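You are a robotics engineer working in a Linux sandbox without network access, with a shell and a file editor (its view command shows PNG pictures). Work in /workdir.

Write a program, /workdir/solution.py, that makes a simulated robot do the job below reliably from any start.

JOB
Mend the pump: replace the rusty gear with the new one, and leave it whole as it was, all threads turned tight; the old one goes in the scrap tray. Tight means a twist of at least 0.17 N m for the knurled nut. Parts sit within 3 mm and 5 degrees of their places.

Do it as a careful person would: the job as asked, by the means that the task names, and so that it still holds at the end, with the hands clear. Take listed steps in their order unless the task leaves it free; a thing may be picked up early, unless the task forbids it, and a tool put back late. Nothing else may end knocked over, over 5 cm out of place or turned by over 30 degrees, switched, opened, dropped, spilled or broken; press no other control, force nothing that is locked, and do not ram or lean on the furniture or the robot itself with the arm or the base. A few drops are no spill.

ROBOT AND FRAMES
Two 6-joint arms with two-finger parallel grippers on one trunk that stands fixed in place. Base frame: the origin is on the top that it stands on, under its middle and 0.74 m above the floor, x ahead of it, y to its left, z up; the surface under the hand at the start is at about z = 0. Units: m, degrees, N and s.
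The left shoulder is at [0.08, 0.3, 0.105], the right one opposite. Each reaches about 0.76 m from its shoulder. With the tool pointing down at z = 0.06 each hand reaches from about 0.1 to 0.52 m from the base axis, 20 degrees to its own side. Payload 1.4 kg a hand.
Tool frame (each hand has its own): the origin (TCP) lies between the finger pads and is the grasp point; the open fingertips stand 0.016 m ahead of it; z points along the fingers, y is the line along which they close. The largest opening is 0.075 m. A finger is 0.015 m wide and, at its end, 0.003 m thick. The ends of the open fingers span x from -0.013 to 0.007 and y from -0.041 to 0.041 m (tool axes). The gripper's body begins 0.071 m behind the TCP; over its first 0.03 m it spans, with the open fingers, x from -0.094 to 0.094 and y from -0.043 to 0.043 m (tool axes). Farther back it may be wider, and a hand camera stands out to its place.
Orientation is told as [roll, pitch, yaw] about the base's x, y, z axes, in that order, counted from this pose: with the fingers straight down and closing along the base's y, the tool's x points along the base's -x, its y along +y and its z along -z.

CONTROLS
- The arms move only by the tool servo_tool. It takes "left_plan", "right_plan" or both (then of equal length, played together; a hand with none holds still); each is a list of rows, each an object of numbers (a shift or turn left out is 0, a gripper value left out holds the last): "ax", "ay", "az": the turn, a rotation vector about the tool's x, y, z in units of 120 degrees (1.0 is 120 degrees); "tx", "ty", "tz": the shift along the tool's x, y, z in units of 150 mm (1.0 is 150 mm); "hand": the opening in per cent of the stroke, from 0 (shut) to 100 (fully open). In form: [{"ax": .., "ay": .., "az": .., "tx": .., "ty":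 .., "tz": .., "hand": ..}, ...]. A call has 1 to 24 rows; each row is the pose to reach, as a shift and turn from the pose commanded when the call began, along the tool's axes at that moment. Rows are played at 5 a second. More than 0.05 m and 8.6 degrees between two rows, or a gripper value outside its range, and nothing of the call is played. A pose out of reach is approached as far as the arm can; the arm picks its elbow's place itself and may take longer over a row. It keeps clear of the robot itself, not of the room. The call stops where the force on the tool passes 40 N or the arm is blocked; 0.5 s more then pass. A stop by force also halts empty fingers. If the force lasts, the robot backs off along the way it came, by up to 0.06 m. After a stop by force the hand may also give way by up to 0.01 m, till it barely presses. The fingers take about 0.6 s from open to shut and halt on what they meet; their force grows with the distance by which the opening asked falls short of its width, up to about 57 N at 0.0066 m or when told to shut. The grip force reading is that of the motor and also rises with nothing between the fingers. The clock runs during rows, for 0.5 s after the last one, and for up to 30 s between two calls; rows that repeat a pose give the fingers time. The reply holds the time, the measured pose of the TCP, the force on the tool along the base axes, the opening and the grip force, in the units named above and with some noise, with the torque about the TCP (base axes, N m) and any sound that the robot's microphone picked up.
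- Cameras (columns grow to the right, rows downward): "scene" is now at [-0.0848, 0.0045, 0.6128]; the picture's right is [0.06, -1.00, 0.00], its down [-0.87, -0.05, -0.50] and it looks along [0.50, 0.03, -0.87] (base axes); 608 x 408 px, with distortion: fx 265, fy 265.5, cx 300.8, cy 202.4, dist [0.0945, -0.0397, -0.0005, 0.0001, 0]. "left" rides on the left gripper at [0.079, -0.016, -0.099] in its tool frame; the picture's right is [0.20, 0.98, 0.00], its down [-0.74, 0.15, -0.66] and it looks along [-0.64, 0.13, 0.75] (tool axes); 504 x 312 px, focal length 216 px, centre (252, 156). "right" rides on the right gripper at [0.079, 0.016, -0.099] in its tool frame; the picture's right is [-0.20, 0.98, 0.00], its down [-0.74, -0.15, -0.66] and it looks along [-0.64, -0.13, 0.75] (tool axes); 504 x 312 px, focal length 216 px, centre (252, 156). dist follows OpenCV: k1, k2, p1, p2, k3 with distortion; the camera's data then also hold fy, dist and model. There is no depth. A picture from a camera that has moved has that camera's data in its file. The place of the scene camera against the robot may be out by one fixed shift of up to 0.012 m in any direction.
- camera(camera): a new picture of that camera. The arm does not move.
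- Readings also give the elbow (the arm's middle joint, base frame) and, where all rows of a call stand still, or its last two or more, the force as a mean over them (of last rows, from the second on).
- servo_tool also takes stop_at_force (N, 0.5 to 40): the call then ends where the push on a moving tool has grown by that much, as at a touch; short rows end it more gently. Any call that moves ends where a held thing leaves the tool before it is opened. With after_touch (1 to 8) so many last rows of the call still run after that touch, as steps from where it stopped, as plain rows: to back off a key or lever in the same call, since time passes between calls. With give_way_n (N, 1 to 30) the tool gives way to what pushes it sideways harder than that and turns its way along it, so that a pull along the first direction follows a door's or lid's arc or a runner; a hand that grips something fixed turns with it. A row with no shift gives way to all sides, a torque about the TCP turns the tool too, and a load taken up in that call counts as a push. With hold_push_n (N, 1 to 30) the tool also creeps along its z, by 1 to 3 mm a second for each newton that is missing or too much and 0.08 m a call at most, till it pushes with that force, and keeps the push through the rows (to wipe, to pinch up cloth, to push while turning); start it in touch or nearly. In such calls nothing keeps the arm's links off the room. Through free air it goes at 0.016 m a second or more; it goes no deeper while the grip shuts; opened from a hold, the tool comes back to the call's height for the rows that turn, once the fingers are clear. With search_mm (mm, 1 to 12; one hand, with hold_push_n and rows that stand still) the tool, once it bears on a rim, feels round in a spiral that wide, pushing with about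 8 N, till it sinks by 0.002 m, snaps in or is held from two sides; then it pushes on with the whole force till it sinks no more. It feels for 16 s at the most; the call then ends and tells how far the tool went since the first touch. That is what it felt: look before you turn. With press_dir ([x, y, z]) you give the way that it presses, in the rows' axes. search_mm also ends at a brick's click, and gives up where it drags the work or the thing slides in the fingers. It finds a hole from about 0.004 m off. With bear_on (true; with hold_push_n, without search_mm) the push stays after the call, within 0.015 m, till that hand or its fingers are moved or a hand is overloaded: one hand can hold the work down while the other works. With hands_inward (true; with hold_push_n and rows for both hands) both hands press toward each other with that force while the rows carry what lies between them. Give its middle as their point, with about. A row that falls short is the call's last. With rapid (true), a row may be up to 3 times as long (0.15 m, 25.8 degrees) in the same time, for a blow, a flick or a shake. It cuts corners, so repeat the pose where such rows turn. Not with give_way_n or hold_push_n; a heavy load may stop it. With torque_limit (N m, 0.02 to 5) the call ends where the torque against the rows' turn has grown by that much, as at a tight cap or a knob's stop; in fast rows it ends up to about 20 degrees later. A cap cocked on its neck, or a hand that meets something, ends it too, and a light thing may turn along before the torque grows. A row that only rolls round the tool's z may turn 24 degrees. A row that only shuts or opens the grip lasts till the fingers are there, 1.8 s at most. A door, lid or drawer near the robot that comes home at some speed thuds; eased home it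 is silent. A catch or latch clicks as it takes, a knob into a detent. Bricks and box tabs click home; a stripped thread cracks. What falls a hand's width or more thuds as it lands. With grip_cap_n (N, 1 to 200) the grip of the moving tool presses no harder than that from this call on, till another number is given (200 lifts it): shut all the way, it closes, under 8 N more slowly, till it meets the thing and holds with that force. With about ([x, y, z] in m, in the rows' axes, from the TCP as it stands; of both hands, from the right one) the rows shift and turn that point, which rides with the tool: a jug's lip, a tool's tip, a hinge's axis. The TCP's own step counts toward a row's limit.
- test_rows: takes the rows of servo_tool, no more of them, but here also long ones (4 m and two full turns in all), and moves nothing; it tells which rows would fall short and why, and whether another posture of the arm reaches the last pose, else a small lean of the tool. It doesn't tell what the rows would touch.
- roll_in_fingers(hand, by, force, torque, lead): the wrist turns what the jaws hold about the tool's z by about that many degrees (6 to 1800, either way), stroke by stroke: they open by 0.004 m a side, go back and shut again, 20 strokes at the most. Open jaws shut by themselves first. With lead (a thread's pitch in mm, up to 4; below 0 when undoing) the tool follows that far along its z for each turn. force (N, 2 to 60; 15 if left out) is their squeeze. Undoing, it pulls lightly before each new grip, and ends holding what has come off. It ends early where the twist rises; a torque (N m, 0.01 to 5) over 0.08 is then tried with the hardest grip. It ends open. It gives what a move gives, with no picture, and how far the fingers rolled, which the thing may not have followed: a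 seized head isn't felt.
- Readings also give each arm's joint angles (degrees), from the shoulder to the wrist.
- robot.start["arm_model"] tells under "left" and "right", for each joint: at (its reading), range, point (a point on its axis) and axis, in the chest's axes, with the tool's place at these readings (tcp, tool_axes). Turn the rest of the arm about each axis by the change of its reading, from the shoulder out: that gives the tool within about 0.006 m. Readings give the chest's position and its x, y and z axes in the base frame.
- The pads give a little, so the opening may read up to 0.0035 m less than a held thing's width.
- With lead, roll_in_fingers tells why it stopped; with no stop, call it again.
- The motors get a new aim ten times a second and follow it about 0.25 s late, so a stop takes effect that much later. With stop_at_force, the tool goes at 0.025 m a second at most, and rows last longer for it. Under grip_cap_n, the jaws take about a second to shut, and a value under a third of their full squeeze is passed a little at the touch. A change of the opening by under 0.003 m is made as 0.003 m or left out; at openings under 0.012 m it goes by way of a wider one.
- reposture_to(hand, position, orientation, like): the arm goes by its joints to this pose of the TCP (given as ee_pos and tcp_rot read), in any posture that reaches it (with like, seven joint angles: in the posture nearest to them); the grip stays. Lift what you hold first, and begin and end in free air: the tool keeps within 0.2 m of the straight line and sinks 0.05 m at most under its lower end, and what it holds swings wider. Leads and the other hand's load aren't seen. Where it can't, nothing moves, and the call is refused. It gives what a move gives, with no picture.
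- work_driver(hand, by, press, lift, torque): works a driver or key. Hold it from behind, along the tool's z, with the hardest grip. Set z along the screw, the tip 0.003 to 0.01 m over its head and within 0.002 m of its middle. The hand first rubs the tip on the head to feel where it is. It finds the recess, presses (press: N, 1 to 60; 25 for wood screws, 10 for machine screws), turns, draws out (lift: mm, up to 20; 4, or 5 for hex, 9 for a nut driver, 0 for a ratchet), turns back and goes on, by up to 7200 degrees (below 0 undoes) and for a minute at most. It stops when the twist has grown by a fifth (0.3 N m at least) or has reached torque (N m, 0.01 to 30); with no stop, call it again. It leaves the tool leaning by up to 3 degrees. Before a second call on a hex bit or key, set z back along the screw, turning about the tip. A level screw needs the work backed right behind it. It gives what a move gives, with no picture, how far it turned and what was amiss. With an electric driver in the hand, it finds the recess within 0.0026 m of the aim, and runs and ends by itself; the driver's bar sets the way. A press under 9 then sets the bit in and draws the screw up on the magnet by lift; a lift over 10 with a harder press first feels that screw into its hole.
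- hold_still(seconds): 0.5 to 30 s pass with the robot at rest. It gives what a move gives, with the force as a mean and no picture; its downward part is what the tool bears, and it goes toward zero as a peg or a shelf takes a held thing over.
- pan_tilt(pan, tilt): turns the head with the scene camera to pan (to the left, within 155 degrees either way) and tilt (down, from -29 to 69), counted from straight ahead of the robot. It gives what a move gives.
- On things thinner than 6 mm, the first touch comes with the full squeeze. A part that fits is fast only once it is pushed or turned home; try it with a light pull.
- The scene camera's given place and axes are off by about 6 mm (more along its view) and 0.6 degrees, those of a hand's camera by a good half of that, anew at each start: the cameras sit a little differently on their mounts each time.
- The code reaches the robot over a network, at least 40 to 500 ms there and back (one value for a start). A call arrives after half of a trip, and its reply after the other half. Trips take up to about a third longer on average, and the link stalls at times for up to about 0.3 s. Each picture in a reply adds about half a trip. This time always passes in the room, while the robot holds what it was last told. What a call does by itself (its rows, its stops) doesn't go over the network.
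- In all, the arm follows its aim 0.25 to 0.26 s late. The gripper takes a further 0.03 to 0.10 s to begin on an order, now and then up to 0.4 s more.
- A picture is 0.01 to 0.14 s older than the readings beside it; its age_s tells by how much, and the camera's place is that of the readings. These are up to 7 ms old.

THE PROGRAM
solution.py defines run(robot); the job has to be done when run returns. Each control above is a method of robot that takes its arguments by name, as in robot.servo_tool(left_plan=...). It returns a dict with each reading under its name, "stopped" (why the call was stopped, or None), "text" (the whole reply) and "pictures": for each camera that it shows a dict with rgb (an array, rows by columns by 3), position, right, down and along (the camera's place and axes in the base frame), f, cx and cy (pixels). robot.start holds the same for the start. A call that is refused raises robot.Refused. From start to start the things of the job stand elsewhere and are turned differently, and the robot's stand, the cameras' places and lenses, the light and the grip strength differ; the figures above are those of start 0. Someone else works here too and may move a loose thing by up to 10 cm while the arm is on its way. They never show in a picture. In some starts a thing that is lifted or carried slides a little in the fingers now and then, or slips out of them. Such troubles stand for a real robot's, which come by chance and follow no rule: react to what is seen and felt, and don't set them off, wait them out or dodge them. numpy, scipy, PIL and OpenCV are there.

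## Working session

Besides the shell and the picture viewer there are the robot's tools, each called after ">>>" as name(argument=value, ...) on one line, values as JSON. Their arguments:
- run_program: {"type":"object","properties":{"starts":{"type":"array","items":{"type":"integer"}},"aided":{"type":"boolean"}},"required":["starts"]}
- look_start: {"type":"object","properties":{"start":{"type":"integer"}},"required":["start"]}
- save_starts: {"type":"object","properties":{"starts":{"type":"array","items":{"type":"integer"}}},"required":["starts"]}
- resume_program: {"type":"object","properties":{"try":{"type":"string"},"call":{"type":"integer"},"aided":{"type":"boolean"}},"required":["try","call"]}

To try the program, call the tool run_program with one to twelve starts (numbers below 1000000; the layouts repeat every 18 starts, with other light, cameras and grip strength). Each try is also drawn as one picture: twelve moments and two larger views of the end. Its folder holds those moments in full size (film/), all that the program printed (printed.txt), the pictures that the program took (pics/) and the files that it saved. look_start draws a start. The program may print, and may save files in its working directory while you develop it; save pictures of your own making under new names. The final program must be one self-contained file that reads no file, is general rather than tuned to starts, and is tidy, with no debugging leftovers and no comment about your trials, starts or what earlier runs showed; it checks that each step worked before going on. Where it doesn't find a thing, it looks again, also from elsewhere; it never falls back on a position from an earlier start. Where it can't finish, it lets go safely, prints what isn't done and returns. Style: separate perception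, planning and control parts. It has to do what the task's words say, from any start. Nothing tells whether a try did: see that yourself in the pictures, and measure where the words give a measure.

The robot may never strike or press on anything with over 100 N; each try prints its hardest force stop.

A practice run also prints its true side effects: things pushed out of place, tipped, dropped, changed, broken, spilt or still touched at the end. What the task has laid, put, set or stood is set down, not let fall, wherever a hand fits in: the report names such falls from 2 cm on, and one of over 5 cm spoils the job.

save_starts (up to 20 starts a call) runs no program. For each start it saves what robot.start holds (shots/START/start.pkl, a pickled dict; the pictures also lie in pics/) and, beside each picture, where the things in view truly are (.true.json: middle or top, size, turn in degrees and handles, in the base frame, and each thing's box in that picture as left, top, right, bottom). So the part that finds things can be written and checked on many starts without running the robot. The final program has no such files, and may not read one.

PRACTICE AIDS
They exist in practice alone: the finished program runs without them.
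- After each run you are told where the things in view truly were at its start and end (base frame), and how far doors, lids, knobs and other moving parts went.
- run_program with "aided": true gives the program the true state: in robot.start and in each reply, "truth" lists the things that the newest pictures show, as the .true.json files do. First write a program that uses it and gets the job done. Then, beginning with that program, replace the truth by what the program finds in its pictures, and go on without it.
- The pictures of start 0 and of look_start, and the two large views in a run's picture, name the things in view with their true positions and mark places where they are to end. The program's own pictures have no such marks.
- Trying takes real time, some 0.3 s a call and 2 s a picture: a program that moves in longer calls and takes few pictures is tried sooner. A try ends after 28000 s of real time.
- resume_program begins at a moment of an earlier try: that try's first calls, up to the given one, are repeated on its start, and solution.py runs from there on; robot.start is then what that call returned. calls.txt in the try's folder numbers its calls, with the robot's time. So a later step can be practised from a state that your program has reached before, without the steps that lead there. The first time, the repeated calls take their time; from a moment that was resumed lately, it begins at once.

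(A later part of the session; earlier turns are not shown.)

```bash
cd /workdir; cat src/h3_handler.py src/h4_mechanic.py src/i_job.py
```

```text
# ======================================================================================
# Control: taking loose parts and setting them down
# ======================================================================================

class Handler(Scout):
    def pick_up(self, part, for_pump):
        """Takes a loose part from where it lies; for the pump, if it can, in a grip that it can be put in with."""
        hand = self.hand
        for _ in range(5):
            if part.place is None and not part.mounted:
                self.seek(part)
            if part.mounted:
                raise Trouble(f'the {part.name} has landed on its pins')
            planned, grip = part.place, self.planner.best_grip(part, for_pump)
            log('grip', part.name, 'pinch', part.pinches.index(grip.pinch), 'lean', lean_of(inv(grip.tool) @ planned) / DEG, 'tool tilt', 180 - tilt_of(grip.tool) / DEG, 'heading', heading(grip.tool) / DEG, 'o', grip.opening / MM)  #dev
            self.travel(backed(grip.tool, 2 * HOVER), grip.opening)
            if not self.spot(part):
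                self.seek(part)
            elif is_near(planned, part.place, 12 * MM, 6 * DEG):
                break
        else:
            raise Trouble(f'the {part.name} does not stay put')
        tool = inv(planned) @ grip.tool
        self.move(backed(part.place @ tool, HOVER - 3 * MM), ease=True)
        if not self.spot(part) or not is_near(planned, part.place, 18 * MM, 10 * DEG):
            raise Trouble(f'the {part.name} has moved')
        hand.settle(backed(part.place @ tool, HOVER - 6 * MM), 1.2 * MM, 2)
        self.move(part.place @ tool, 0.03, free=False)
        log('at grip', mmdeg(gap(hand.pose, part.place @ tool)))  #dev
        self.close_on(part, part.place, grip)
        self.lift(12 * MM)

    def fetch(self, part):
        """Ends with the part in the hand so that it can be put into the pump; it may take some new grips to get there."""
        for _ in range(7):
            if not self.held:
                self.pick_up(part, for_pump=True)
            self.look()
            if self.planner.seating(part, self.pinch, self.hold, part.approach) is not None:
                return
            self.park(part)
        raise Trouble(f'no grip of the {part.name} suits the pump')

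    def park(self, part):
        """Sets the held part down on the ribbed rest or on the bench."""
        bench = self.bench
        for _ in range(6):
            place, on_rest = self.planner.parking(part, self.pinch, self.hold)
            planned, rest = place @ inv(self.hold), bench.rest.place
            log('parking', part.name, place[:3, 3] / MM, 'tilt', tilt_of(place) / DEG, 'lean', lean_of(self.hold) / DEG)  #dev
            self.travel(moved(planned, UP * 0.03))
            view = self.look()
            if not on_rest or self.spot(bench.rest, view):
                tool = (bench.rest.place @ inv(rest) @ place if on_rest else place) @ inv(self.hold)
                if not is_near(planned, tool, 20 * MM, 5 * DEG):
                    continue
                if self.lower(tool) < 8 * MM:
                    self.leave(part, on_rest)
                    return
                self.lift(25 * MM)
            bench.shunned.append(place[:2, 3])
        raise Trouble(f'the {part.name} cannot be set down')

    def leave(self, part, on_rest):
        """Lets go of a part that has been lowered, and looks how it comes to lie."""
        tips = [] if on_rest else gripper_at(self.hand.pose, self.hand.opening)
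        left = self.release(self.pinch.wide)
        if tilt_of(left) < 20 * DEG:
            part.place, part.fallen = level(left, lowest([(part.shape, left)] + tips)), False
        else:
            part.lose(left)
        self.withdraw(HOVER + 5 * MM)
        if part.is_lost or not self.spot(part):
            self.seek(part)

    def put_aside(self, part):
        """Ends with the part lying where it does not hinder the work at the pump."""
        if not self.held and self.bench.lies_on_pump(part):
            self.pick_up(part, for_pump=False)
        if self.held:
            self.park(part)

    def scrap(self, part):
        """Ends with the part lying in the tray."""
        bench, tray = self.bench, self.bench.tray
        if bench.in_tray(part):
            return
        if not self.held:
            self.pick_up(part, for_pump=False)
        if tray.place is None:
            self.seek(tray)
        for _ in range(4):
            planned, tool = tray.place, self.planner.into_tray(part, self.pinch, self.hold)
            self.travel(moved(tool, UP * 0.045))
            if not self.spot(tray):
                self.seek(tray)
            if is_near(planned, tray.place, 12 * MM, 8 * DEG):
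                break
        if self.lower(moved(tool, (tray.place - planned)[:3, 3]), 20 * MM) > 15 * MM:
            raise Trouble(f'the {part.name} does not go down into the tray')
        left = self.release(self.pinch.wide)
        part.lose(left)
        self.withdraw(HOVER + 15 * MM)
        if not self.hunt(part, rounds=1):
            part.place = left
        if not bench.in_tray(part):
            raise Trouble(f'the {part.name} is not in the tray')

    def set_down_here(self):
        """The last resort with a held part."""
        if self.held:
            self.lower(moved(self.hand.pose, -UP * lowest([(self.held.shape, self.hand.pose @ self.hold)])))
            self.leave(self.held, False)

    def recover(self, part=None):
        """After a trouble: ends with the hand empty and in free air, and with the part's whereabouts known."""
        self.back_off()
        if self.held:
            self.park(self.held)
        elif part:
            self.take_stock(part)

    def move_clear(self):
        self.travel(self.hand.pose_at(self.hand.chain.zero), None if self.held else STROKE)


# ======================================================================================
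# Control: the work at the pump. Each skill goes on from whatever state its part is in.
# ======================================================================================

PITCH = 1.25 * MM       # of the studs' thread
THREAD = 8 * MM         # a nut's way from its seat to the end of the thread
TIGHT = 0.45            # N m; the job asks for 0.17, and the reading is off by up to 0.1


class Mechanic(Handler):
    # Where to try in turn when a part does not go down: x and y in mm, and a turn in mm at its rim.
    ASIDES = np.array([(0, 0, 0)] * 3 + [(1, 0, 0.5), (-1, 0, -0.5), (0, 1, -1), (0, -1, 1), (0, 0, 0),
                                         (0, 2, 0), (0, -2, 0), (2, 0, 0), (-2, 0, 0)]) * MM

    def __init__(self, robot):
        super().__init__(robot)
        self.trim = np.zeros(3)         # what the tool's aim at a stud needs so that it is true

    # ---- taking out

    def reach_into_pump(self, tool, opening):
        """Brings the open fingers to a pose that is given in the pump's frame."""
        pump = self.bench.pump
        self.travel(backed(pump.place @ tool, HOVER + 6 * MM), opening)
        self.sight_pump()
        self.move(backed(pump.place @ tool, HOVER - 4 * MM), ease=True)
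        self.move(pump.place @ tool, 0.03)
        self.hand.settle(pump.place @ tool, 1.0 * MM, 2)

    def seize(self, part, pinch):
        """Takes hold of a mounted part."""
        grip = self.planner.mounted_grip(part, pinch)
        self.reach_into_pump(grip.tool, grip.opening)
        self.close_on(part, self.bench.pump.place @ moved(part.seat, UP * part.rise), grip)

    def height_in_pump(self):
        return (inv(self.bench.pump.place) @ self.hand.pose @ self.hold)[2, 3]

    def draw_out(self, part, pull=25 * MM):
        """Draws the held part straight up off its pins; the motors aim up to `pull` beyond where it sticks."""
        hand, up = self.hand, self.bench.pump.place[:3, 2]
        start, first = hand.pose, self.height_in_pump()
        part.mounted, lift = True, 0.0
        while self.height_in_pump() < part.mouth + 2 * MM:
            risen = self.height_in_pump() - first
            lift += 12 * MM if lift < 20 * MM or risen > lift - 6 * MM else 7 * MM
            if lift - risen > pull:
                raise Trouble(f'the {part.name} does not come out')
            self.move(moved(start, up * lift), 0.025, free=False, ease=True)
            log('drawn', lift / MM, (self.height_in_pump() - first) / MM, hand.force, brief(hand.reply))  #dev
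        part.mounted = False

    def remove(self, part):
        """Ends with a mounted part off its pins, in the hand."""
        if part in self.bench.nuts:
            self.unscrew(part)
        else:
            self.seize(part, part.pinch)
        self.draw_out(part, 72 * MM if part is self.bench.sprocket else 25 * MM)

    def take_off(self, part):
        if part.mounted:
            self.remove(part)
        self.put_aside(part)
        if part.mounted:
            raise Trouble(f'the {part.name} is still on the pump')

    def discard(self, part):
        if part.mounted:
            self.remove(part)
        self.scrap(part)

    # ---- putting in

    def choose_seat(self, part, approach):
        seat = self.planner.seating(part, self.pinch, self.hold, approach)
        if seat is None:
            raise Trouble(f'the {part.name} has slid in the fingers')
        return seat

    def put_in(self, part, approach, depth):
        """Fetches the part and threads it onto its pins, down to `depth` over its seat."""
        hand, pump = self.hand, self.bench.pump

        def tool(height, aside=(0, 0, 0)):
            place = moved(seat, (*aside[:2], height - seat[2, 3]), UP * aside[2] / part.radius * bool(part.period))
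            return pump.place @ place @ inv(self.hold)

        self.fetch(part)
        seat = self.choose_seat(part, approach)
        height, bottom = part.mouth, seat[2, 3] + depth
        self.travel(tool(height + 16 * MM))
        self.sight_pump()
        seat = self.choose_seat(part, heading(seat @ inv(self.hold)))
        for aside in self.ASIDES:
            self.move(tool(height + 5 * MM, aside), 0.03, ease=True)
            self.sight_pump()
            hand.settle(tool(height + 3 * MM, aside), point=self.hold[:3, 3])
            goal = height + 3 * MM
            while self.height_in_pump() < goal + 3 * MM and goal > bottom - 3 * MM:
                goal = max(goal - 9 * MM, bottom - 4 * MM)
                self.move(tool(goal, aside), 0.015, free=False)
                log('   down', goal / MM, mmdeg(gap(seat, inv(pump.place) @ hand.pose @ self.hold)), hand.force, brief(hand.reply))  #dev
            self.sight_pump()
            height = self.height_in_pump()
            if height < bottom + 2.2 * MM:
                part.seat = seat
                part.mount(height - seat[2, 3])
                return
            log('blocked', mmdeg(gap(seat, inv(pump.place) @ hand.pose @ self.hold)))  #dev
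        self.draw_out(part)
        raise Trouble(f'the {part.name} does not go in')

    def leave_seated(self, part):
        """Lets go of a part in the pump, and looks whether it is on its seat."""
        self.release(self.hand.opening + 10 * MM)
        self.withdraw()
        if not self.is_on_pins(part) or part.rise:
            raise Trouble(f'the {part.name} is not on its seat')

    def install(self, part):
        if part.mounted and part.rise:
            self.remove(part)
        if not part.mounted:
            self.put_in(part, part.approach, 0)
            self.leave_seated(part)

    def install_gear(self, gear):
        """The gear's seat is turned so that its teeth go between those of the drive gear."""
        bench = self.bench
        if not gear.mounted and self.visit(self.planner.viewpoint(apply(bench.pump.place @ gear.seat, gear.middle), -30, 0.07)):
            yaw, score = drive_gear_yaw(self.sight_pump(), bench)
            log('drive gear', yaw / DEG, score)  #dev
            if score > GOOD_FIT:
                gear.seat = pose(gear.seat[:3, 3]) @ spin(wrap(gear.period / 2 - yaw, gear.period))
        self.install(gear)

    # ---- the sprocket

    def press_home(self, part):
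        """Presses the held part down until it snaps. False if the fingers slide down it instead."""
        hand, home = self.hand, self.bench.pump.place @ part.seat @ inv(self.hold)
        for push in np.arange(8, 65, 7) * MM:
            whole = self.move(moved(home, -UP * push), 0.02, free=False)
            log('   push', push / MM, mmdeg(gap(home, hand.pose)), hand.force, brief(hand.reply))  #dev
            sunk = (home - hand.pose)[2, 3]
            if 'snap' in hand.reply['text'] or sunk > 5 * MM or not whole:
                break
        self.move(moved(home, -UP * sunk), free=False)
        return sunk < 5 * MM

    def is_fast(self):
        """Tries the held part with a light pull."""
        hand = self.hand
        hand.relax()
        start = hand.pose
        self.move(moved(start, UP * 5 * MM), 0.02, free=False)
        risen = (hand.pose - start)[2, 3]
        log('   pull', mmdeg(gap(start, hand.pose)), hand.force, brief(hand.reply))  #dev
        self.move(start, 0.02, free=False)
        return risen < 2.8 * MM

    def click_on(self, part):
        if part.mounted and part.rise > 4 * MM:
            self.remove(part)
        if part.mounted:
            self.seize(part, SPROCKET_HUB)
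        else:
            self.put_in(part, part.approach, 3 * MM)
        for _ in range(3):
            firm = self.press_home(part)
            if self.is_fast():
                self.leave_seated(part)
                return
            if not firm:
                break
        raise Trouble(f'the {part.name} does not click on')

    # ---- the nuts

    def stud(self, nut):
        """The pose of the TCP's place on a stud when its nut is down."""
        return self.bench.pump.place @ pose(apply(nut.seat, nut.pinch.tcp))

    def about_stud(self, nut, marks, openings=None, **options):
        """Leads the tool through one (heading, rise) on a stud after the other; `openings` go by the marks' numbers.
        False if it was stopped."""
        hand, centre = self.hand, self.stud(nut)
        points, rows = [marks[0]], [0]
        for before, mark in zip(marks, marks[1:]):
            points += list(np.linspace(before, mark, int(abs(mark[0] - before[0]) / (22.6 * DEG)) + 2)[1:])
            rows.append(len(points) - 1)
        path = [hand.motor_angles(centre @ pointing_down(UP * rise + self.trim, yaw)) for yaw, rise in points]
        if any(angles is None for angles in path):
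            raise Trouble(f'the hand cannot turn at the {nut.name}')
        openings = {rows[number]: opening for number, opening in (openings or {}).items()}
        whole = hand.follow(path, openings, free=False, rapid=True, **options)
        log('   stroke', marks[-1][0] / DEG, marks[-1][1] / MM, 'at', (inv(centre) @ hand.pose)[:3, 3] / MM, 'o', hand.opening / MM,  #dev
            'F', hand.force, 'M', hand.moment, 'lag', (hand.aim - hand.angles)[5] / DEG, hand.reply['clock'], brief(hand.reply))  #dev
        return whole

    def reach_nut(self, nut, rise):
        """Brings the open fingers round a mounted nut. Returns their heading."""
        first, last = self.planner.stroke(self.stud(nut), rise, rise + 6 * MM)
        self.reach_into_pump(pointing_down(apply(nut.seat, nut.pinch.tcp) + UP * rise, (first + last) / 2), nut.pinch.snug)
        return (first + last) / 2

    def regrip(self, nut, rise, now, first):
        """Opens the fingers at the heading `now` and shuts them on the nut again at the heading `first`."""
        whole = self.about_stud(nut, [(now, rise)] * 3 + [(first, rise)] * 5, {1: nut.pinch.snug, 5: 0})
        if not whole or not nut.pinch.fits(self.hand.opening):
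            raise Trouble(f'the fingers lost the {nut.name}')
        error = (inv(self.stud(nut)) @ self.hand.pose)[:3, 3] - UP * rise
        self.trim = np.clip(self.trim - 0.5 * error, -4 * MM, 4 * MM)

    def unscrew(self, nut):
        """Turns the nut until it follows a light pull, and keeps hold of it."""
        run, self.trim = min(nut.rise, THREAD), np.zeros(3)
        now = self.reach_nut(nut, run)
        while run < 2 * THREAD:
            rise = min(run, THREAD)
            first, last = self.planner.stroke(self.stud(nut), rise, rise + 2 * MM)
            self.regrip(nut, rise, now, first)
            now, run = last, run + PITCH * (last - first) / (360 * DEG)
            rise = min(run, THREAD)
            end = (last, rise + (14 * MM if rise > THREAD - 1 * MM else 0))
            if not self.about_stud(nut, [(first, rise), (max(first, last - 45 * DEG), rise), end, end]):
                raise Trouble(f'the hand was stopped at the {nut.name}')
            if (inv(self.stud(nut)) @ self.hand.pose)[2, 3] > rise + 4.5 * MM:
                self.take(nut, nut.pinch, inv(pointing_down(nut.pinch.tcp, last)))
                return
        raise Trouble(f'the {nut.name} does not come off')

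    def screw_on(self, nut):
        if nut.mounted and nut.rise > 3 * MM:
            self.remove(nut)
        if nut.mounted:
            now = self.reach_nut(nut, nut.rise)
            self.tighten(nut, now, THREAD, THREAD - nut.rise)
        else:
            _, now = self.planner.stroke(self.stud(nut), 5 * MM, 9 * MM)
            self.put_in(nut, now, THREAD + 0.5 * MM)
            self.tighten(nut, now, max(nut.rise, 5 * MM), 0)
        self.take(nut, nut.pinch, inv(self.hand.pose) @ self.bench.pump.place @ nut.seat)
        self.leave_seated(nut)

    def tighten(self, nut, now, top, run):
        """Runs the nut, which is `run` below the rise `top` at which its thread begins, down in swift strokes and then
        in short steps until the twist is high enough."""
        hand, self.held, self.trim = self.hand, None, np.zeros(3)
        is_gripped = hand.squeezes
        while run < 2 * THREAD:
            rise = top - min(run, THREAD)
            first, last = self.planner.stroke(self.stud(nut), rise, rise + 1 * MM)
            if not is_gripped:
                self.regrip(nut, rise, now, last)
                now = last
            while now > first + 1 * DEG:
                step = 5 * DEG if hand.moment[2] > 0.6 * TIGHT else 20 * DEG if run > THREAD - 2 * MM else 180 * DEG
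                step = min(step, now - first)
                guard = {'torque_limit': TIGHT} if step > 21 * DEG else {}
                if not self.about_stud(nut, [(now, rise - 2 * MM), (now - step, rise - 3 * MM)], **guard):
                    raise Trouble(f'the {nut.name} jams on its way down')
                now, run = now - step, run + PITCH * step / (360 * DEG)
                if hand.moment[2] > TIGHT:
                    return
            is_gripped = False
        raise Trouble(f'the {nut.name} does not get tight')


# ======================================================================================
# The job
# ======================================================================================

Step = namedtuple('Step', 'name action part', defaults=[None])


class Job:
    SAME_TROUBLES, TROUBLES = 4, 12         # a step is given up after so many

    def __init__(self, robot):
        self.mechanic = Mechanic(robot)
        self.bench = self.mechanic.bench
        self.troubles = (Trouble, robot.Refused)

    def steps(self):
        mechanic, bench = self.mechanic, self.bench

        def each(verb, skill, *parts):
            return [Step(f'{verb} the {part.name}', partial(skill, part), part) for part in parts]

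        return [Step('survey the bench', mechanic.survey),
                Step('find the pump with the hand', mechanic.calibrate),
                Step('find the new gear', partial(mechanic.seek, bench.new_gear)),
                *each('take off', mechanic.take_off, bench.sprocket, *bench.nuts, bench.cover, bench.plate),
                *each('scrap', mechanic.discard, bench.old_gear),
                *each('put in', mechanic.install_gear, bench.new_gear),
                *each('put on', mechanic.install, bench.plate, bench.cover),
                *each('screw on', mechanic.screw_on, *bench.nuts),
                *each('click on', mechanic.click_on, bench.sprocket),
                Step('move clear', mechanic.move_clear)]

    def attempt(self, step):
        """Does a step; after a trouble, it takes stock and goes on from there. False if it has to be given up."""
        counts = Counter()
        while max(counts.values(), default=0) < self.SAME_TROUBLES and sum(counts.values()) < self.TROUBLES:
            try:
                if counts:
                    self.mechanic.recover(step.part)
                step.action()
                return True
            except self.troubles as trouble:
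                print(f'Trying to {step.name}: {trouble}.')
                on_trouble(self, step, trouble)  #dev
                counts[str(trouble)] += 1
        return False

    def let_go_safely(self):
        for action in (self.mechanic.recover, self.mechanic.set_down_here, self.mechanic.move_clear):
            with suppress(*self.troubles):
                action()

    def carry_out(self):
        """Returns the names of the steps that are not done."""
        steps, undone, old_gear = self.steps(), [], self.bench.old_gear
        for number, step in enumerate(steps):
            if not self.attempt(step):
                self.let_go_safely()
                if step.part is not old_gear or old_gear.mounted:
                    return undone + [later.name for later in steps[number:]]
                undone.append(step.name)
        return undone


def run(robot):
    undone = Job(robot).carry_out()
    print('Not done: ' + ', '.join(undone) + '.' if undone else 'The pump is mended.')
```

```bash
cd /workdir; cat dev/m.py dev/hooks.py dev/rec.py dev/ld.py dev/build.sh dev/s.py dev/sub.py
```

```text
def main(robot):
    seed = int(abs(robot.start['left_force'][0] * 1e3 + robot.start['left_ee_pos'][2] * 1e6))
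    DROPS.update(chance=0.0, left=0, rng=np.random.default_rng(seed))
    play(robot, Job(robot))
def _last_truth(robot):
    for e in reversed(robot.log):
        if e[0] == 'camera': return e[2].get('truth') or []
    return []
_NAMES = {'rusty gear': 'rusty gear', 'new gear': 'new gear', 'wear plate': 'wear plate', 'cover': 'cover', 'first nut': 'nut', 'second nut': 'nut', 'sprocket': 'sprocket', 'scrap tray': 'scrap tray', 'ribbed rest': 'rest'}
def truth_of(M, thing):
    return 'T:' + ' '.join(f"({t['centre'][0]*1e3:.0f},{t['centre'][1]*1e3:.0f},{t['foot_top_z'][0]*1e3:.0f} y{t['yaw']:.0f} t{t['tilt']})" for t in _last_truth(M.robot) if _NAMES.get(thing.name, '?') in t['name'] and 'centre' in t)
def check_held(M, view):
    T = inv(M.bench.pump.place) @ M.hand.pose @ M.hold
    log('   held at', T[:3, 3] / MM, tilt_of(T) / DEG, 'hold', M.hold[:3, 3] / MM, truth_of(M, M.held))
DROPS = {'chance': 0.0, 'left': 0, 'rng': None, 'only': None}
def inject(M, path):
    """Dev only: lets the load fall on the way, to practise the recovery."""
    D = DROPS
    if not M.held or D['left'] <= 0 or D['rng'].random() > D['chance'] or (D['only'] and M.held.name not in D['only']): return
    D['left'] -= 1; H = M.hand
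    k = int(D['rng'].integers(0, len(path))); k = min(k, int(D['rng'].integers(0, len(path)))) if D['rng'].random() < 0.3 else k
    log('INJECT', M.held.name, k, len(path))
    rows = path[:k + 2]
    H.follow(rows + rows[-1:], {max(0, k - 1): H.opening + 12 * MM, len(rows): 0})
    M.check_hold()
    raise Trouble('injected, but caught again')
def on_trouble(job, step, trouble):
    import traceback
    job.n_troubles = getattr(job, 'n_troubles', 0) + 1
    log('TROUBLE', job.n_troubles, step.name, '|', trouble, '|', ' > '.join(f.name for f in traceback.extract_tb(trouble.__traceback__)[1:]))
    checkpoint(job.mechanic.robot, f't{job.n_troubles}', job)
    if job.n_troubles > 24: raise RuntimeError('too many troubles')
def play(robot, job, first=0, last=99, recover=False):
    global _robot; _robot = robot
    import time, traceback
    for k, step in enumerate(job.steps()):
        if first <= k <= last:
            log('=====', k, step.name, 'clock', job.mechanic.hand.reply['clock'], 'cpu', round(time.process_time())); job.at = k
            try:
                if recover and k == first:
                    action = step.action
                    def once(state=[0]):
                        state[0] += 1
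                        if state[0] == 1: raise Trouble('resumed')
                        action()
                    step = step._replace(action=once)
                ok = job.attempt(step)
            except Exception:
                log('CRASH', traceback.format_exc()); raise
            if not ok:
                log('GIVE UP', step.name); print('GIVE UP', step.name); job.let_go_safely(); return
            checkpoint(robot, str(k + 1), job)
    log('DONE', job.mechanic.hand.reply['clock']); print('DONE')

import pickle as _pickle, builtins as _b
_robot = None
_out = open('log.txt', 'w')
def log(*a):
    _b.print(_robot.n if _robot else '', *[np.round(x, 2) if isinstance(x, (np.ndarray, float, np.floating)) else x for x in a], file=_out); _out.flush()
np.set_printoptions(suppress=True, linewidth=200)
class _Rec:
    def __init__(s, robot):
        s._r = robot; s.start = robot.start; s.Refused = robot.Refused; s.log = [('start', {}, robot.start)]; s.n = 0
    def __getattr__(s, name):
        f = getattr(s._r, name)
        def g(**kw):
            r = f(**kw); s.n += 1; s.log.append((name, kw, r)); return r
        return g
    def note(s, **kw): s.log.append(('note', kw, {}))
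    def save(s):
        def small(r):
            return {**r, 'pictures': {k: {**p, 'rgb': cv2.imencode('.png', np.asarray(p['rgb']))[1].tobytes()} for k, p in r['pictures'].items()}} if r.get('pictures') else r
        _pickle.dump([(a, b, small(r)) for a, b, r in s.log], open('log.pkl', 'wb'))
def mmdeg(g): return np.r_[g[:3] / MM, g[3:] / DEG]
def brief(r):
    keep = [l for l in r['text'].split('\n') if not l.startswith(('left_', 'right_', 'chest', 'head', 'clock', 'left joints allow', 'right joints allow'))]
    return ' | '.join(keep) + (' STOPPED:' + str(r['stopped']) if r['stopped'] else '')
def run(robot):
    rec = _Rec(robot)
    try: main(rec)
    finally: rec.save()
class _P(_pickle.Pickler):
    def persistent_id(s, o):
        if isinstance(o, _Rec): return 'robot'
        if _robot is not None and o is _robot.Refused: return 'refused'
        if isinstance(o, type) and globals().get(o.__name__) is o and o.__module__ == __name__: return 'class ' + o.__name__
class _U(_pickle.Unpickler):
    def persistent_load(s, p): return s.robot if p == 'robot' else s.robot.Refused if p == 'refused' else globals()[p[6:]]
def checkpoint(robot, name, obj):
    log('CHECKPOINT', name, 'call', robot.n)
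    with open(f'cp_{name}.pkl', 'wb') as f: _P(f).dump((robot.n, obj))
def restore(robot, run, name):
    u = _U(open(f'/workdir/runs/{run}/cp_{name}.pkl', 'rb')); u.robot = robot
    robot.n, obj = u.load(); robot.log += [('skipped', {}, {})] * robot.n
    return obj
import os,sys,glob,pickle
_cwd=os.getcwd(); os.chdir('/tmp')
__name__='__ld__'
exec(compile(open('/workdir/solution.py').read(),'solution','exec'))
os.chdir(_cwd)
_src=open('/workdir/dev/vis.py').read(); exec(_src[_src.index('def draw'):_src.index('def read_pose')])
def log(*a): print(*[np.round(x, 2) if isinstance(x, (np.ndarray, float, np.floating)) else x for x in a])
def load_log(run):
    out = []
    for a, b, r in pickle.load(open(f'/workdir/runs/{run}/log.pkl', 'rb')):
        if a == 'note': continue
        for p in (r.get('pictures') or {}).values():
            if isinstance(p['rgb'], bytes): p['rgb'] = cv2.imdecode(np.frombuffer(p['rgb'], 'u1'), cv2.IMREAD_UNCHANGED)
        out.append((a, b, r))
    return out
class Diverged(BaseException): pass
class _R:
    """Replays a log."""
    class Refused(Exception): pass
    next = None; stop = 10 ** 9
    def __getattr__(s, name):
        def g(**kw):
            if s.next is not None: return s.next
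            s.n += 1
            if s.n > s.stop or s.n >= len(s.full) or s.full[s.n][0] != name: raise Diverged(f'{s.n} {name}')
            s.log = s.full[:s.n + 1]; return s.full[s.n][2]
        return g
def checkpoint(*a): pass
def openrun(prefix, cp):
    global _robot
    run = os.path.basename(sorted(glob.glob(f'/workdir/runs/{prefix}'))[-1]); R = _R(); R.log = []
    job = restore(R, run, str(cp)); R.full = load_log(run); R.log = R.full[:R.n + 1]; R.start = R.full[0][2]; _robot = R
    return job, R
def view_at(job, R, n):
    H = job.mechanic.hand
    for e in R.full[max(0, n - 6):n]:
        if H.side + '_ee_pos' in e[2]: H.take(e[2])
    R.next = R.full[n][2]; v = H.look(); R.next = None; return v
#!/bin/bash
cd /workdir; cat src/*.py dev/rec.py dev/hooks.py "$@" > solution.py; python3 -c "import ast;ast.parse(open('solution.py').read())"
import sys,glob,cv2,numpy as np,pickle
items=[a.split(':') for a in sys.argv[2:]]; cols=int(sys.argv[1])
ims=[]
for run,n in items:
    log=[e for e in pickle.load(open(glob.glob(f'/workdir/runs/{run}/log.pkl')[0],'rb')) if e[0]!='note']
    n=int(n); cam=log[n][1].get('camera','scene'); im=log[n][2]['pictures'][cam]['rgb']
    if isinstance(im,bytes): im=cv2.imdecode(np.frombuffer(im,'u1'),-1)
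    if cam!='scene': im=im[::-1,::-1]
    im=np.ascontiguousarray(((im/255.)**.7*255).astype('u1'))
    cv2.putText(im,f'{run}:{n}',(4,16),cv2.FONT_HERSHEY_SIMPLEX,.5,(255,255,0),1,cv2.LINE_AA);ims.append(im)
H=max(i.shape[0] for i in ims);W=max(i.shape[1] for i in ims);rows=-(-len(ims)//cols)
M=np.zeros((rows*H,cols*W,3),'u1')
for k,i in enumerate(ims): M[k//cols*H:k//cols*H+i.shape[0],k%cols*W:k%cols*W+i.shape[1]]=i
cv2.imwrite('/tmp/a.png',M[...,::-1])
def sub(path, old, new, count=1):
    path = '/workdir/' + path
    s = open(path).read()
    assert old in s, (path, old)
    open(path, 'w').write(s.replace(old, new, count))
```

```bash
cd /workdir; grep -n "screw on" runs/028_start6/log.txt | head; awk '/=== 13|STEP 13|screw on the second/{f=1} f' runs/028_start6/log.txt | cut -c1-260 | head -90
```

```text
281:266 ===== 12 screw on the first nut clock 534.9 cpu 35
306:288 TROUBLE 2 screw on the first nut | the first nut jams on its way down | screw_on > tighten
317:300 TROUBLE 3 screw on the first nut | the hand was stopped at the first nut | screw_on > remove > unscrew
328:311 TROUBLE 4 screw on the first nut | the hand was stopped at the first nut | screw_on > remove > unscrew
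339:324 TROUBLE 5 screw on the first nut | the hand was stopped at the first nut | screw_on > remove > unscrew
350:335 TROUBLE 6 screw on the first nut | the hand was stopped at the first nut | screw_on > remove > unscrew
352:335 GIVE UP screw on the first nut
```

```bash
cd /workdir; sed -n 281,352p runs/028_start6/log.txt | cut -c1-330
```

```text
266 ===== 12 screw on the first nut clock 534.9 cpu 35
266 grip first nut pinch 0 lean 0.0 tool tilt 0.0 heading -59.79 o 40.5
267 travelled 12 rows [-0.18  0.07 -1.54  0.15  0.64 -0.08]
268    spot first nut  0.64 [179.22  65.83   1.15 -44.72   0.01] [ 1.95  0.23  0.15 -0.01  0.01  0.07] T:(183,69,0 y-114 t0) (217,22,0 y92 t0)
270    spot first nut  0.61 [177.92  65.38   0.66 -44.29   0.03] [-1.3  -0.44 -0.49 -0.03  0.    0.5 ] T:(183,69,0 y-114 t0) (217,22,0 y92 t0)
271    settled [ 0.25 -0.35 -0.02  0.08 -0.22 -0.27] 1
272 at grip [-0.4   0.35 -0.53 -0.04  0.4   0.36]
273 closed on first nut 24.1 55.7
275    in hand first nut 0.47 [ 0.16  0.06 -0.16  0.08  0.18  0.11] 0.47 [ 0.55 -0.01 -0.61  0.14  0.35  0.38]
275    held at [-107.01  -84.86   11.48] 0.57 hold [ 0.39 -0.06 28.17] T:(184,67,12 y-114 t1) (217,22,0 y92 t0)
277 travelled 34 rows [-0.23 -1.02 -1.   -0.02  0.06  0.24]
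278    in hand first nut 0.58 [-0.11  0.03  0.13  0.    0.17  0.01] 0.59 [-0.33  0.09  0.48 -0.01  0.28  0.16]
278    held at [ 0.41 51.26 90.21] 0.07 hold [ 0.12 -0.08 28.46] T:(291,200,93 y6 t0) (217,22,0 y92 t0)
278    pump 0.66 [-0.82  0.65 -0.62  0.2   0.38  0.04]
280    in hand first nut 0.56 [-0.11  0.01  0.14 -0.01  0.14  0.04] 0.56 [-0.34  0.08  0.49 -0.03  0.2   0.23]
280    held at [ 0.03 51.7  78.07] 0.61 hold [ 0.12 -0.1  28.47] T:(291,201,80 y6 t1) (217,22,0 y92 t0)
280    pump 0.65 [-0.74  0.76 -0.53  0.24  0.29  0.1 ]
284    settled [ 0.69 -1.31  0.73 -0.33 -0.11  0.35] 3
285    down 67.5 [-0.61  0.22  5.95  0.08  0.22  0.1 ] [-1.   0.4  1.2] 
286    down 65.5 [-0.23  0.65  6.24 -0.06  0.03 -0.  ] [ 1.8 -2.   0.6] 
287    in hand first nut 0.54 [ 0.32 -0.04  0.19  0.06  0.51 -0.06] 0.55 [ 0.24 -0.01  0.51  0.09  0.94 -0.19]
287    held at [-0.4  50.25 67.19] 0.45 hold [ 0.55 -0.15 28.52] T:(290,200,69 y8 t0) (217,22,0 y92 t0)
287    pump 0.65 [-0.79  0.29 -0.25  0.19  0.25 -0.  ]
288 STOP stopped in row 3 (left hand): the torque grew by the amount asked; the commanded pose is now the measured one STOPPED:stopped in row 3 (left hand): the torque grew by the amount asked; the commanded pose is now the measured one
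288    stroke -114.01 2.95 at [-0.35  1.2   6.29] o 23.8 F [ 1.  -0.2 -0.3] M [-0.04  0.01 -0.1 ] lag 0.0 567.9 stopped in row 3 (left hand): the torque grew by the amount asked; the commanded pose is now the measured one STOPPED:stopped in row 3 (left hand): the torque grew by the amount asked; the commanded pose is now the mea
288 TROUBLE 2 screw on the first nut | the first nut jams on its way down | screw_on > tighten
288 CHECKPOINT t2 call 288
293 travelled 9 rows [-0.19  0.9   0.61  0.19 -0.19 -0.08]
294    pump 0.53 [-0.99  0.36 -0.61 -0.03  0.03 -0.06]
294    rise first nut 7.13 0.31 0.59 T:(290,200,69 y8 t0) (217,22,0 y92 t0)
295 travelled 3 rows [-0.76 -0.06 -0.43 -0.12  0.25  0.21]
296    pump 0.53 [ 0.31  1.2  -0.75  0.17 -0.03  0.07]
298    settled [ 0.55 -0.48 -0.97  0.07  0.42 -0.25] 0
299    stroke -113.85 7.13 at [-0.24 -0.24  8.66] o 24.4 F [ 3.7 -1.3  1.4] M [0.02 0.09 0.07] lag -0.22 584.7 
300 STOP stopped in row 6 (left hand): the held thing left the tool; the commanded pose is now the measured one STOPPED:stopped in row 6 (left hand): the held thing left the tool; the commanded pose is now the measured one
300    stroke 66.15 21.76 at [ 15.47 -13.8    7.63] o 0.0 F [-1.   0.  -0.2] M [-0.06 -0.06  0.02] lag 0.0 587.1 stopped in row 6 (left hand): the held thing left the tool; the commanded pose is now the measured one STOPPED:stopped in row 6 (left hand): the held thing left the tool; the commanded pose is now the measured one
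300 TROUBLE 3 screw on the first nut | the hand was stopped at the first nut | screw_on > remove > unscrew
300 CHECKPOINT t3 call 300
304 travelled 4 rows [-1.26 -0.19 -1.25  0.02  0.22 -0.29]
305    pump 0.57 [-1.02  1.37 -0.46  0.21  0.43 -0.05]
305    rise first nut 6.66 0.26 0.62 T:(290,200,69 y7 t0) (217,22,0 y92 t0)
306 travelled 3 rows [-0.39  0.65  0.    0.15  0.06  0.1 ]
307    pump 0.52 [ 0.26  1.11 -0.67  0.09 -0.01  0.17]
309    settled [ 0.72  0.68  0.2   0.19 -0.11  0.03] 0
310    stroke -113.95 6.66 at [0.27 0.14 8.45] o 24.6 F [ 4.  -1.4  1.6] M [-0.04  0.08  0.07] lag -0.59 601.4 
311 STOP stopped in row 6 (left hand): the held thing left the tool; the commanded pose is now the measured one STOPPED:stopped in row 6 (left hand): the held thing left the tool; the commanded pose is now the measured one
311    stroke 66.05 21.28 at [ 16.36 -12.87   7.9 ] o 0.0 F [-0.2  0.   0.2] M [-0.03 -0.05  0.  ] lag 0.0 603.8 stopped in row 6 (left hand): the held thing left the tool; the commanded pose is now the measured one STOPPED:stopped in row 6 (left hand): the held thing left the tool; the commanded pose is now the measured one
311 TROUBLE 4 screw on the first nut | the hand was stopped at the first nut | screw_on > remove > unscrew
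311 CHECKPOINT t4 call 311
315 travelled 4 rows [-1.15  0.78 -1.2  -0.07  0.34  0.08]
316    pump 0.56 [-0.88  1.53 -0.09  0.25  0.42 -0.06]
316    rise first nut 6.61 0.25 0.59 T:(290,200,69 y8 t0) (217,22,0 y92 t0)
317 travelled 3 rows [ 0.83  1.98  1.05  0.24 -0.01  0.41]
318    pump 0.54 [ 0.11  0.27 -0.71  0.05 -0.08  0.  ]
322    settled [-0.04  0.95 -0.67  0.26  0.09 -0.29] 1
323    stroke -113.96 6.61 at [0.09 0.98 6.83] o 24.6 F [ 3.7 -2.   1.5] M [-0.01  0.23  0.08] lag -0.52 620.0 
324 STOP stopped in row 8 (left hand): the held thing left the tool; the commanded pose is now the measured one STOPPED:stopped in row 8 (left hand): the held thing left the tool; the commanded pose is now the measured one
324    stroke 66.04 21.23 at [18.35 -9.45  6.9 ] o 0.0 F [ 0.5 -0.6 -0.3] M [-0.04 -0.1   0.  ] lag 0.0 622.6 stopped in row 8 (left hand): the held thing left the tool; the commanded pose is now the measured one STOPPED:stopped in row 8 (left hand): the held thing left the tool; the commanded pose is now the measured one
324 TROUBLE 5 screw on the first nut | the hand was stopped at the first nut | screw_on > remove > unscrew
324 CHECKPOINT t5 call 324
328 travelled 4 rows [ 1.25 -0.28 -1.22 -0.36 -0.1  -0.11]
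329    pump 0.57 [-0.75  1.71 -0.23  0.28  0.4   0.01]
329    rise first nut 6.66 0.4 0.59 T:(290,200,69 y8 t0) (217,22,0 y92 t0)
330 travelled 3 rows [ 0.43  1.15 -0.25  0.21 -0.41  0.42]
331    pump 0.53 [-0.28  0.76 -0.66  0.09  0.03  0.05]
333    settled [ 0.64 -0.36  0.32  0.17 -0.2  -0.2 ] 0
334    stroke -113.95 6.66 at [0.43 0.28 7.63] o 24.6 F [ 3.4 -0.1  1.9] M [-0.02  0.16  0.08] lag -0.53 636.7 
335 STOP stopped in row 7 (left hand): the held thing left the tool; the commanded pose is now the measured one STOPPED:stopped in row 7 (left hand): the held thing left the tool; the commanded pose is now the measured one
335    stroke 66.05 21.29 at [ 18.59 -10.37   7.27] o 0.0 F [-0.2 -0.7  0.2] M [-0.04 -0.09 -0.01] lag 0.0 639.2 stopped in row 7 (left hand): the held thing left the tool; the commanded pose is now the measured one STOPPED:stopped in row 7 (left hand): the held thing left the tool; the commanded pose is now the measured one
335 TROUBLE 6 screw on the first nut | the hand was stopped at the first nut | screw_on > remove > unscrew
335 CHECKPOINT t6 call 335
335 GIVE UP screw on the first nut
```

```bash
cd /workdir; ls runs/028_start6 | head -50; cat runs/028_start6/printed.txt | tail -20; for s in 0 4 5 9 10 12 13 15 16 19; do echo "-- $s"; grep -A400 "===== 12" runs/028_start$s/log.txt | grep -B3 -A0 -m1 "stroke" | cut -c1-200; grep -A400 "===== 13" runs/028_start$s/log.txt | grep -B3 -A0 -m1 "stroke" | cut -c1-200; done
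```

```text
calls.txt
cp_1.pkl
cp_10.pkl
cp_11.pkl
cp_12.pkl
cp_2.pkl
cp_3.pkl
cp_4.pkl
cp_5.pkl
cp_6.pkl
cp_7.pkl
cp_8.pkl
cp_9.pkl
cp_t1.pkl
cp_t2.pkl
cp_t3.pkl
cp_t4.pkl
cp_t5.pkl
cp_t6.pkl
film
film.png
log.pkl
log.txt
pics
printed.txt
solution.py
Trying to take off the cover: the fingers missed the cover.
Trying to screw on the first nut: the first nut jams on its way down.
Trying to screw on the first nut: the hand was stopped at the first nut.
Trying to screw on the first nut: the hand was stopped at the first nut.
Trying to screw on the first nut: the hand was stopped at the first nut.
Trying to screw on the first nut: the hand was stopped at the first nut.
GIVE UP screw on the first nut
-- 0
273    in hand first nut 0.49 [ 0.04  0.1   0.22  0.02  0.64 -0.  ] 0.51 [-0.29  0.19  0.83  0.01  0.98 -0.12]
273    held at [ 0.5  50.92 66.87] 0.4 hold [-0.15  0.04 28.17] T:(340,200,69 y143 t0) (174,110,0 y11 t0)
273    pump 0.61 [ 0.19  0.02 -0.74  0.38 -0.17  0.15]
274    stroke -109.7 2.75 at [ 0.71 -0.34  6.48] o 24.7 F [5.4 0.5 2.8] M [-0.04  0.43  0.1 ] lag -0.83 499.1 
339    in hand second nut 0.62 [-0.66  0.06  0.35  0.03 -0.41 -0.12] 0.65 [-1.78  0.1   1.58  0.16 -1.11 -0.3 ]
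339    held at [ -0.47 -49.85  67.24] 0.17 hold [-1.34  0.06 27.67] T:(340,200,61 y127 t0) (340,100,69 y131 t0)
339    pump 0.61 [-0.41 -1.67 -0.28 -0.21  0.17 -0.  ]
340    stroke -125.48 3.52 at [1.29 0.77 7.13] o 24.7 F [ 4.8 -2.9  3.1] M [-0.01  0.17  0.06] lag -0.72 631.5 
-- 4
306    in hand first nut 0.51 [0.39 0.04 0.2  0.04 0.72 0.06] 0.53 [ 0.94 -0.04  0.15  0.15  2.02  0.02]
306    held at [ 0.47 49.75 67.69] 0.51 hold [-0.21  0.06 28.08] T:(290,200,69 y175 t0) (214,20,0 y93 t0)
306    pump 0.71 [ 0.22 -0.21 -0.06  0.1  -0.4   0.1 ]
307    stroke -114.11 3.7 at [0.96 0.87 6.64] o 24.8 F [ 3.2 -0.3  0.7] M [-0.08  0.06  0.07] lag 0.01 593.6 
370    in hand second nut 0.54 [-0.4   0.06  0.15  0.07 -0.29  0.04] 0.55 [-0.98  0.13  0.84  0.12 -0.54  0.1 ]
370    held at [ -0.22 -50.3   70.44] 0.23 hold [-0.61  0.05 27.31] T:(290,200,61 y162 t0) (289,99,72 y-163 t1)
370    pump 0.65 [-0.36 -1.35 -0.71 -0.12 -0.2   0.1 ]
371    stroke -131.71 6.51 at [0.59 0.32 6.64] o 24.6 F [ 4.3 -2.6  1.1] M [-0.01  0.06  0.08] lag -0.28 735.0 
-- 5
273    in hand first nut 0.5 [-0.18  0.13  0.02 -0.02  0.38 -0.08] 0.51 [-0.19  0.17  0.28 -0.04  1.04 -0.54]
273    held at [ 0.71 50.35 67.33] 0.17 hold [-0.6   0.07 28.54] T:(340,200,69 y-169 t0) (169,140,0 y-78 t0)
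273    pump 0.66 [ 0.39 -1.01  0.49  0.03 -0.19  0.12]
274    stroke -107.78 3.4 at [1.2  1.04 6.  ] o 24.8 F [2.1 1.4 1.1] M [0.   0.27 0.09] lag -0.55 534.8 
338    in hand second nut 0.67 [-0.14  0.18  0.17 -0.06 -0.01  0.21] 0.69 [-0.5   0.25  0.65 -0.09 -0.07  0.82]
338    held at [  0.21 -50.14  67.23] 0.1 hold [ 0.35  0.15 27.93] T:(340,200,61 y-178 t0) (340,100,69 y25 t0)
338    pump 0.69 [ 0.03 -1.63  0.02 -0.16  0.05 -0.  ]
339    stroke -123.2 3.39 at [ 0.47 -0.52  5.61] o 24.1 F [ 4.4 -2.   3.1] M [-0.02  0.07  0.1 ] lag -0.61 674.7 
-- 9
292    in hand first nut 0.58 [0.22 0.03 0.16 0.07 0.63 0.05] 0.58 [ 0.2   0.04  0.45  0.13  1.16 -0.09]
292    held at [-0.01 49.96 67.81] 0.22 hold [-0.21 -0.03 28.86] T:(340,100,69 y38 t0) (229,111,0 y86 t0)
292    pump 0.71 [-0.59 -0.45 -0.39 -0.08 -0.3   0.01]
293    stroke -126.03 3.54 at [1.4  0.13 7.44] o 24.8 F [ 6.3 -3.6  2.6] M [0.28 0.68 0.05] lag -0.1 538.0 
356    in hand second nut 0.62 [-0.42  0.06  0.01  0.06 -0.29 -0.06] 0.63 [-0.64  0.06  0.2   0.14 -0.52 -0.32]
356    held at [  0.15 -49.62  66.6 ] 0.23 hold [-1.31  0.14 27.52] T:(340,100,61 y14 t0) (340,0,69 y178 t0)
356    pump 0.64 [-0.38 -0.12 -0.42 -0.02 -0.09  0.1 ]
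357    stroke -137.7 3.25 at [ 1.6  -0.7   5.86] o 23.3 F [ 4.1 -3.2  1.8] M [0.02 0.14 0.07] lag -0.83 669.0 
-- 10
273    in hand first nut 0.53 [-0.24  0.04  0.02  0.02  0.44  0.07] 0.53 [-0.2   0.05  0.15  0.04  0.87  0.04]
273    held at [ 0.43 50.47 67.22] 0.28 hold [ 0.3  -0.06 29.18] T:(340,200,69 y145 t0) (169,124,0 y-81 t0)
273    pump 0.62 [ 0.41  0.21 -0.64  0.19 -0.28  0.02]
274    stroke -108.83 3.18 at [ 0.45 -0.25  7.62] o 24.8 F [ 5.6 -1.   4.2] M [-0.03  0.48  0.04] lag -0.04 610.6 
339    in hand second nut 0.62 [ 0.04  0.14  0.07  0.02 -0.07 -0.45] 0.63 [-0.07  0.16  0.24  0.07 -0.06 -1.06]
339    held at [ -0.09 -50.14  67.82] 0.18 hold [-1.7   0.16 27.11] T:(340,200,61 y121 t0) (340,100,69 y39 t0)
339    pump 0.61 [-0.03 -1.1   0.13 -0.19 -0.05  0.13]
340    stroke -125.27 3.13 at [0.52 0.63 5.23] o 24.8 F [ 4.2 -2.7  2. ] M [0.02 0.14 0.07] lag -0.27 767.6 
-- 12
315    in hand first nut 0.49 [0.32 0.02 0.08 0.04 0.78 0.18] 0.52 [0.6  0.03 0.11 0.06 1.78 0.29]
315    held at [ 0.21 49.98 67.62] 0.46 hold [ 1.17  0.01 29.49] T:(340,100,69 y40 t0) (230,-40,0 y-74 t0)
315    pump 0.69 [-0.32 -1.09 -0.57 -0.07  0.    0.14]
316    stroke -124.53 3.58 at [0.57 0.12 8.35] o 24.8 F [ 4.9 -2.9  2.9] M [0.05 0.28 0.04] lag -0.1 572.2 
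382    in hand second nut 0.6 [-0.54  0.09  0.06  0.07 -0.52  0.19] 0.62 [-0.93  0.12  0.42  0.1  -0.88  0.76]
382    held at [ -0.03 -49.73  67.18] 0.24 hold [ 0.27  0.12 27.67] T:(340,100,61 y23 t0) (340,0,69 y47 t0)
382    pump 0.56 [-0.38 -1.51  0.09 -0.22  0.22 -0.  ]
383    stroke -6.23 2.74 at [0.44 0.75 5.64] o 24.5 F [ 0.7 -0.5  0.7] M [ 0.06 -0.05  0.09] lag -0.5 702.6 
-- 13
269    in hand first nut 0.47 [-0.14  0.09 -0.09 -0.04  0.64  0.07] 0.48 [ 0.37  0.09 -0.22 -0.04  2.2   0.12]
269    held at [-0.49 51.21 66.06] 0.34 hold [-0.08  0.04 27.24] T:(340,200,69 y167 t0) (220,58,0 y-81 t0)
269    pump 0.62 [-0.03 -0.17 -0.46  0.06  0.18 -0.06]
270    stroke -109.89 2.34 at [-0.37 -0.96  4.96] o 23.4 F [ 4.3 -1.8  1.6] M [0.   0.06 0.07] lag -1.06 498.4 
335    in hand second nut 0.61 [-0.64  0.1   0.2   0.11 -0.56 -0.  ] 0.63 [-1.29  0.15  0.93  0.19 -0.94 -0.06]
335    held at [ -0.78 -49.07  65.76] 0.44 hold [-0.97  0.1  28.51] T:(340,200,61 y145 t0) (340,100,69 y39 t0)
335    pump 0.63 [-0.15 -0.98 -0.02 -0.23  0.45  0.06]
336    stroke -126.22 2.32 at [-0.71 -0.44  6.44] o 25.0 F [ 3.6 -3.6  2.9] M [0.19 0.18 0.12] lag -0.71 634.4 
-- 15
275    in hand first nut 0.54 [-0.16  0.33 -0.17 -0.04  0.04  0.71] 0.54 [-0.01  0.36 -0.39 -0.02  0.06  2.1 ]
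275    held at [-0.52 49.81 66.72] 0.11 hold [ 1.36  0.34 29.4 ] T:(340,150,69 y47 t0) (231,162,0 y92 t0)
275    pump 0.69 [-0.09 -0.58 -1.34  0.15  0.18  0.02]
276    stroke -118.84 2.98 at [-1.   -0.67  8.16] o 24.5 F [ 4.8 -2.1  3.9] M [0.04 0.46 0.06] lag -0.71 533.6 
345    in hand second nut 0.63 [ 0.28  0.25  0.04 -0.05 -0.29  0.07] 0.64 [ 0.22  0.28  0.05 -0.05 -0.46  0.2 ]
345    held at [  0.46 -49.66  66.79] 0.38 hold [ 0.49  0.15 27.65] T:(340,150,61 y21 t0) (340,50,69 y137 t0)
345    pump 0.64 [ 0.33 -1.18 -0.3  -0.09  0.16  0.07]
346    stroke -132.67 2.78 at [-1.26 -0.85  6.85] o 23.0 F [ 3.9 -4.   2.9] M [-0.01  0.06  0.13] lag -0.93 675.9 
-- 16
284    in hand first nut 0.52 [ 0.14  0.17 -0.14 -0.01  0.66  0.13] 0.53 [ 0.51  0.12 -0.35  0.04  1.36 -0.03]
284    held at [-0.   51.06 67.57] 0.25 hold [ 0.52  0.08 27.96] T:(340,200,69 y-169 t0) (149,129,0 y-79 t0)
284    pump 0.63 [-0.19 -0.25 -0.12  0.14  0.23  0.08]
285    stroke -107.87 3.53 at [ 0.51 -0.16  6.13] o 24.8 F [ 5.3 -0.5  1.1] M [-0.09  0.09  0.05] lag -0.68 547.4 
350    in hand second nut 0.68 [-0.03  0.19 -0.01 -0.07  0.31  0.13] 0.69 [-0.05  0.22  0.08 -0.09  0.43  0.43]
350    held at [ -0.15 -50.02  67.16] 0.09 hold [ 0.07  0.12 27.24] T:(340,200,61 y-179 t0) (340,100,69 y42 t0)
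350    pump 0.68 [ 0.01 -1.57  0.14 -0.22  0.25  0.04]
351    stroke -123.02 3.06 at [ 0.25 -0.39  5.34] o 24.8 F [ 4.9 -2.6  1.6] M [0.08 0.   0.06] lag -0.47 688.9 
-- 19
326    in hand first nut 0.49 [-0.16  0.2  -0.16 -0.08  0.82  0.01] 0.51 [ 0.45  0.16 -0.54 -0.07  1.78  0.19]
326    held at [ 0.47 50.95 67.33] 0.25 hold [-0.    0.22 28.19] T:(340,200,69 y166 t0) (168,129,0 y-82 t0)
326    pump 0.66 [ 0.3  -1.56  0.25  0.02 -0.18  0.04]
327    stroke -108.86 3.18 at [0.9  1.57 6.04] o 23.3 F [ 4.4 -0.5  2.4] M [-0.05  0.07  0.02] lag -0.61 654.5 
394    in hand second nut 0.66 [-0.02  0.13  0.01 -0.05  0.26 -0.  ] 0.66 [-0.03  0.16  0.09 -0.08  0.41  0.06]
394    held at [  0.14 -49.33  67.15] 0.1 hold [-0.06  0.11 27.8 ] T:(340,200,61 y141 t0) (340,100,69 y38 t0)
394    pump 0.69 [ 0.1  -1.15  0.18 -0.06 -0.08  0.02]
395    stroke -124.7 3.53 at [0.89 0.32 6.18] o 24.8 F [ 3.7 -2.   1.3] M [0.   0.13 0.11] lag -0.34 814.0 
```

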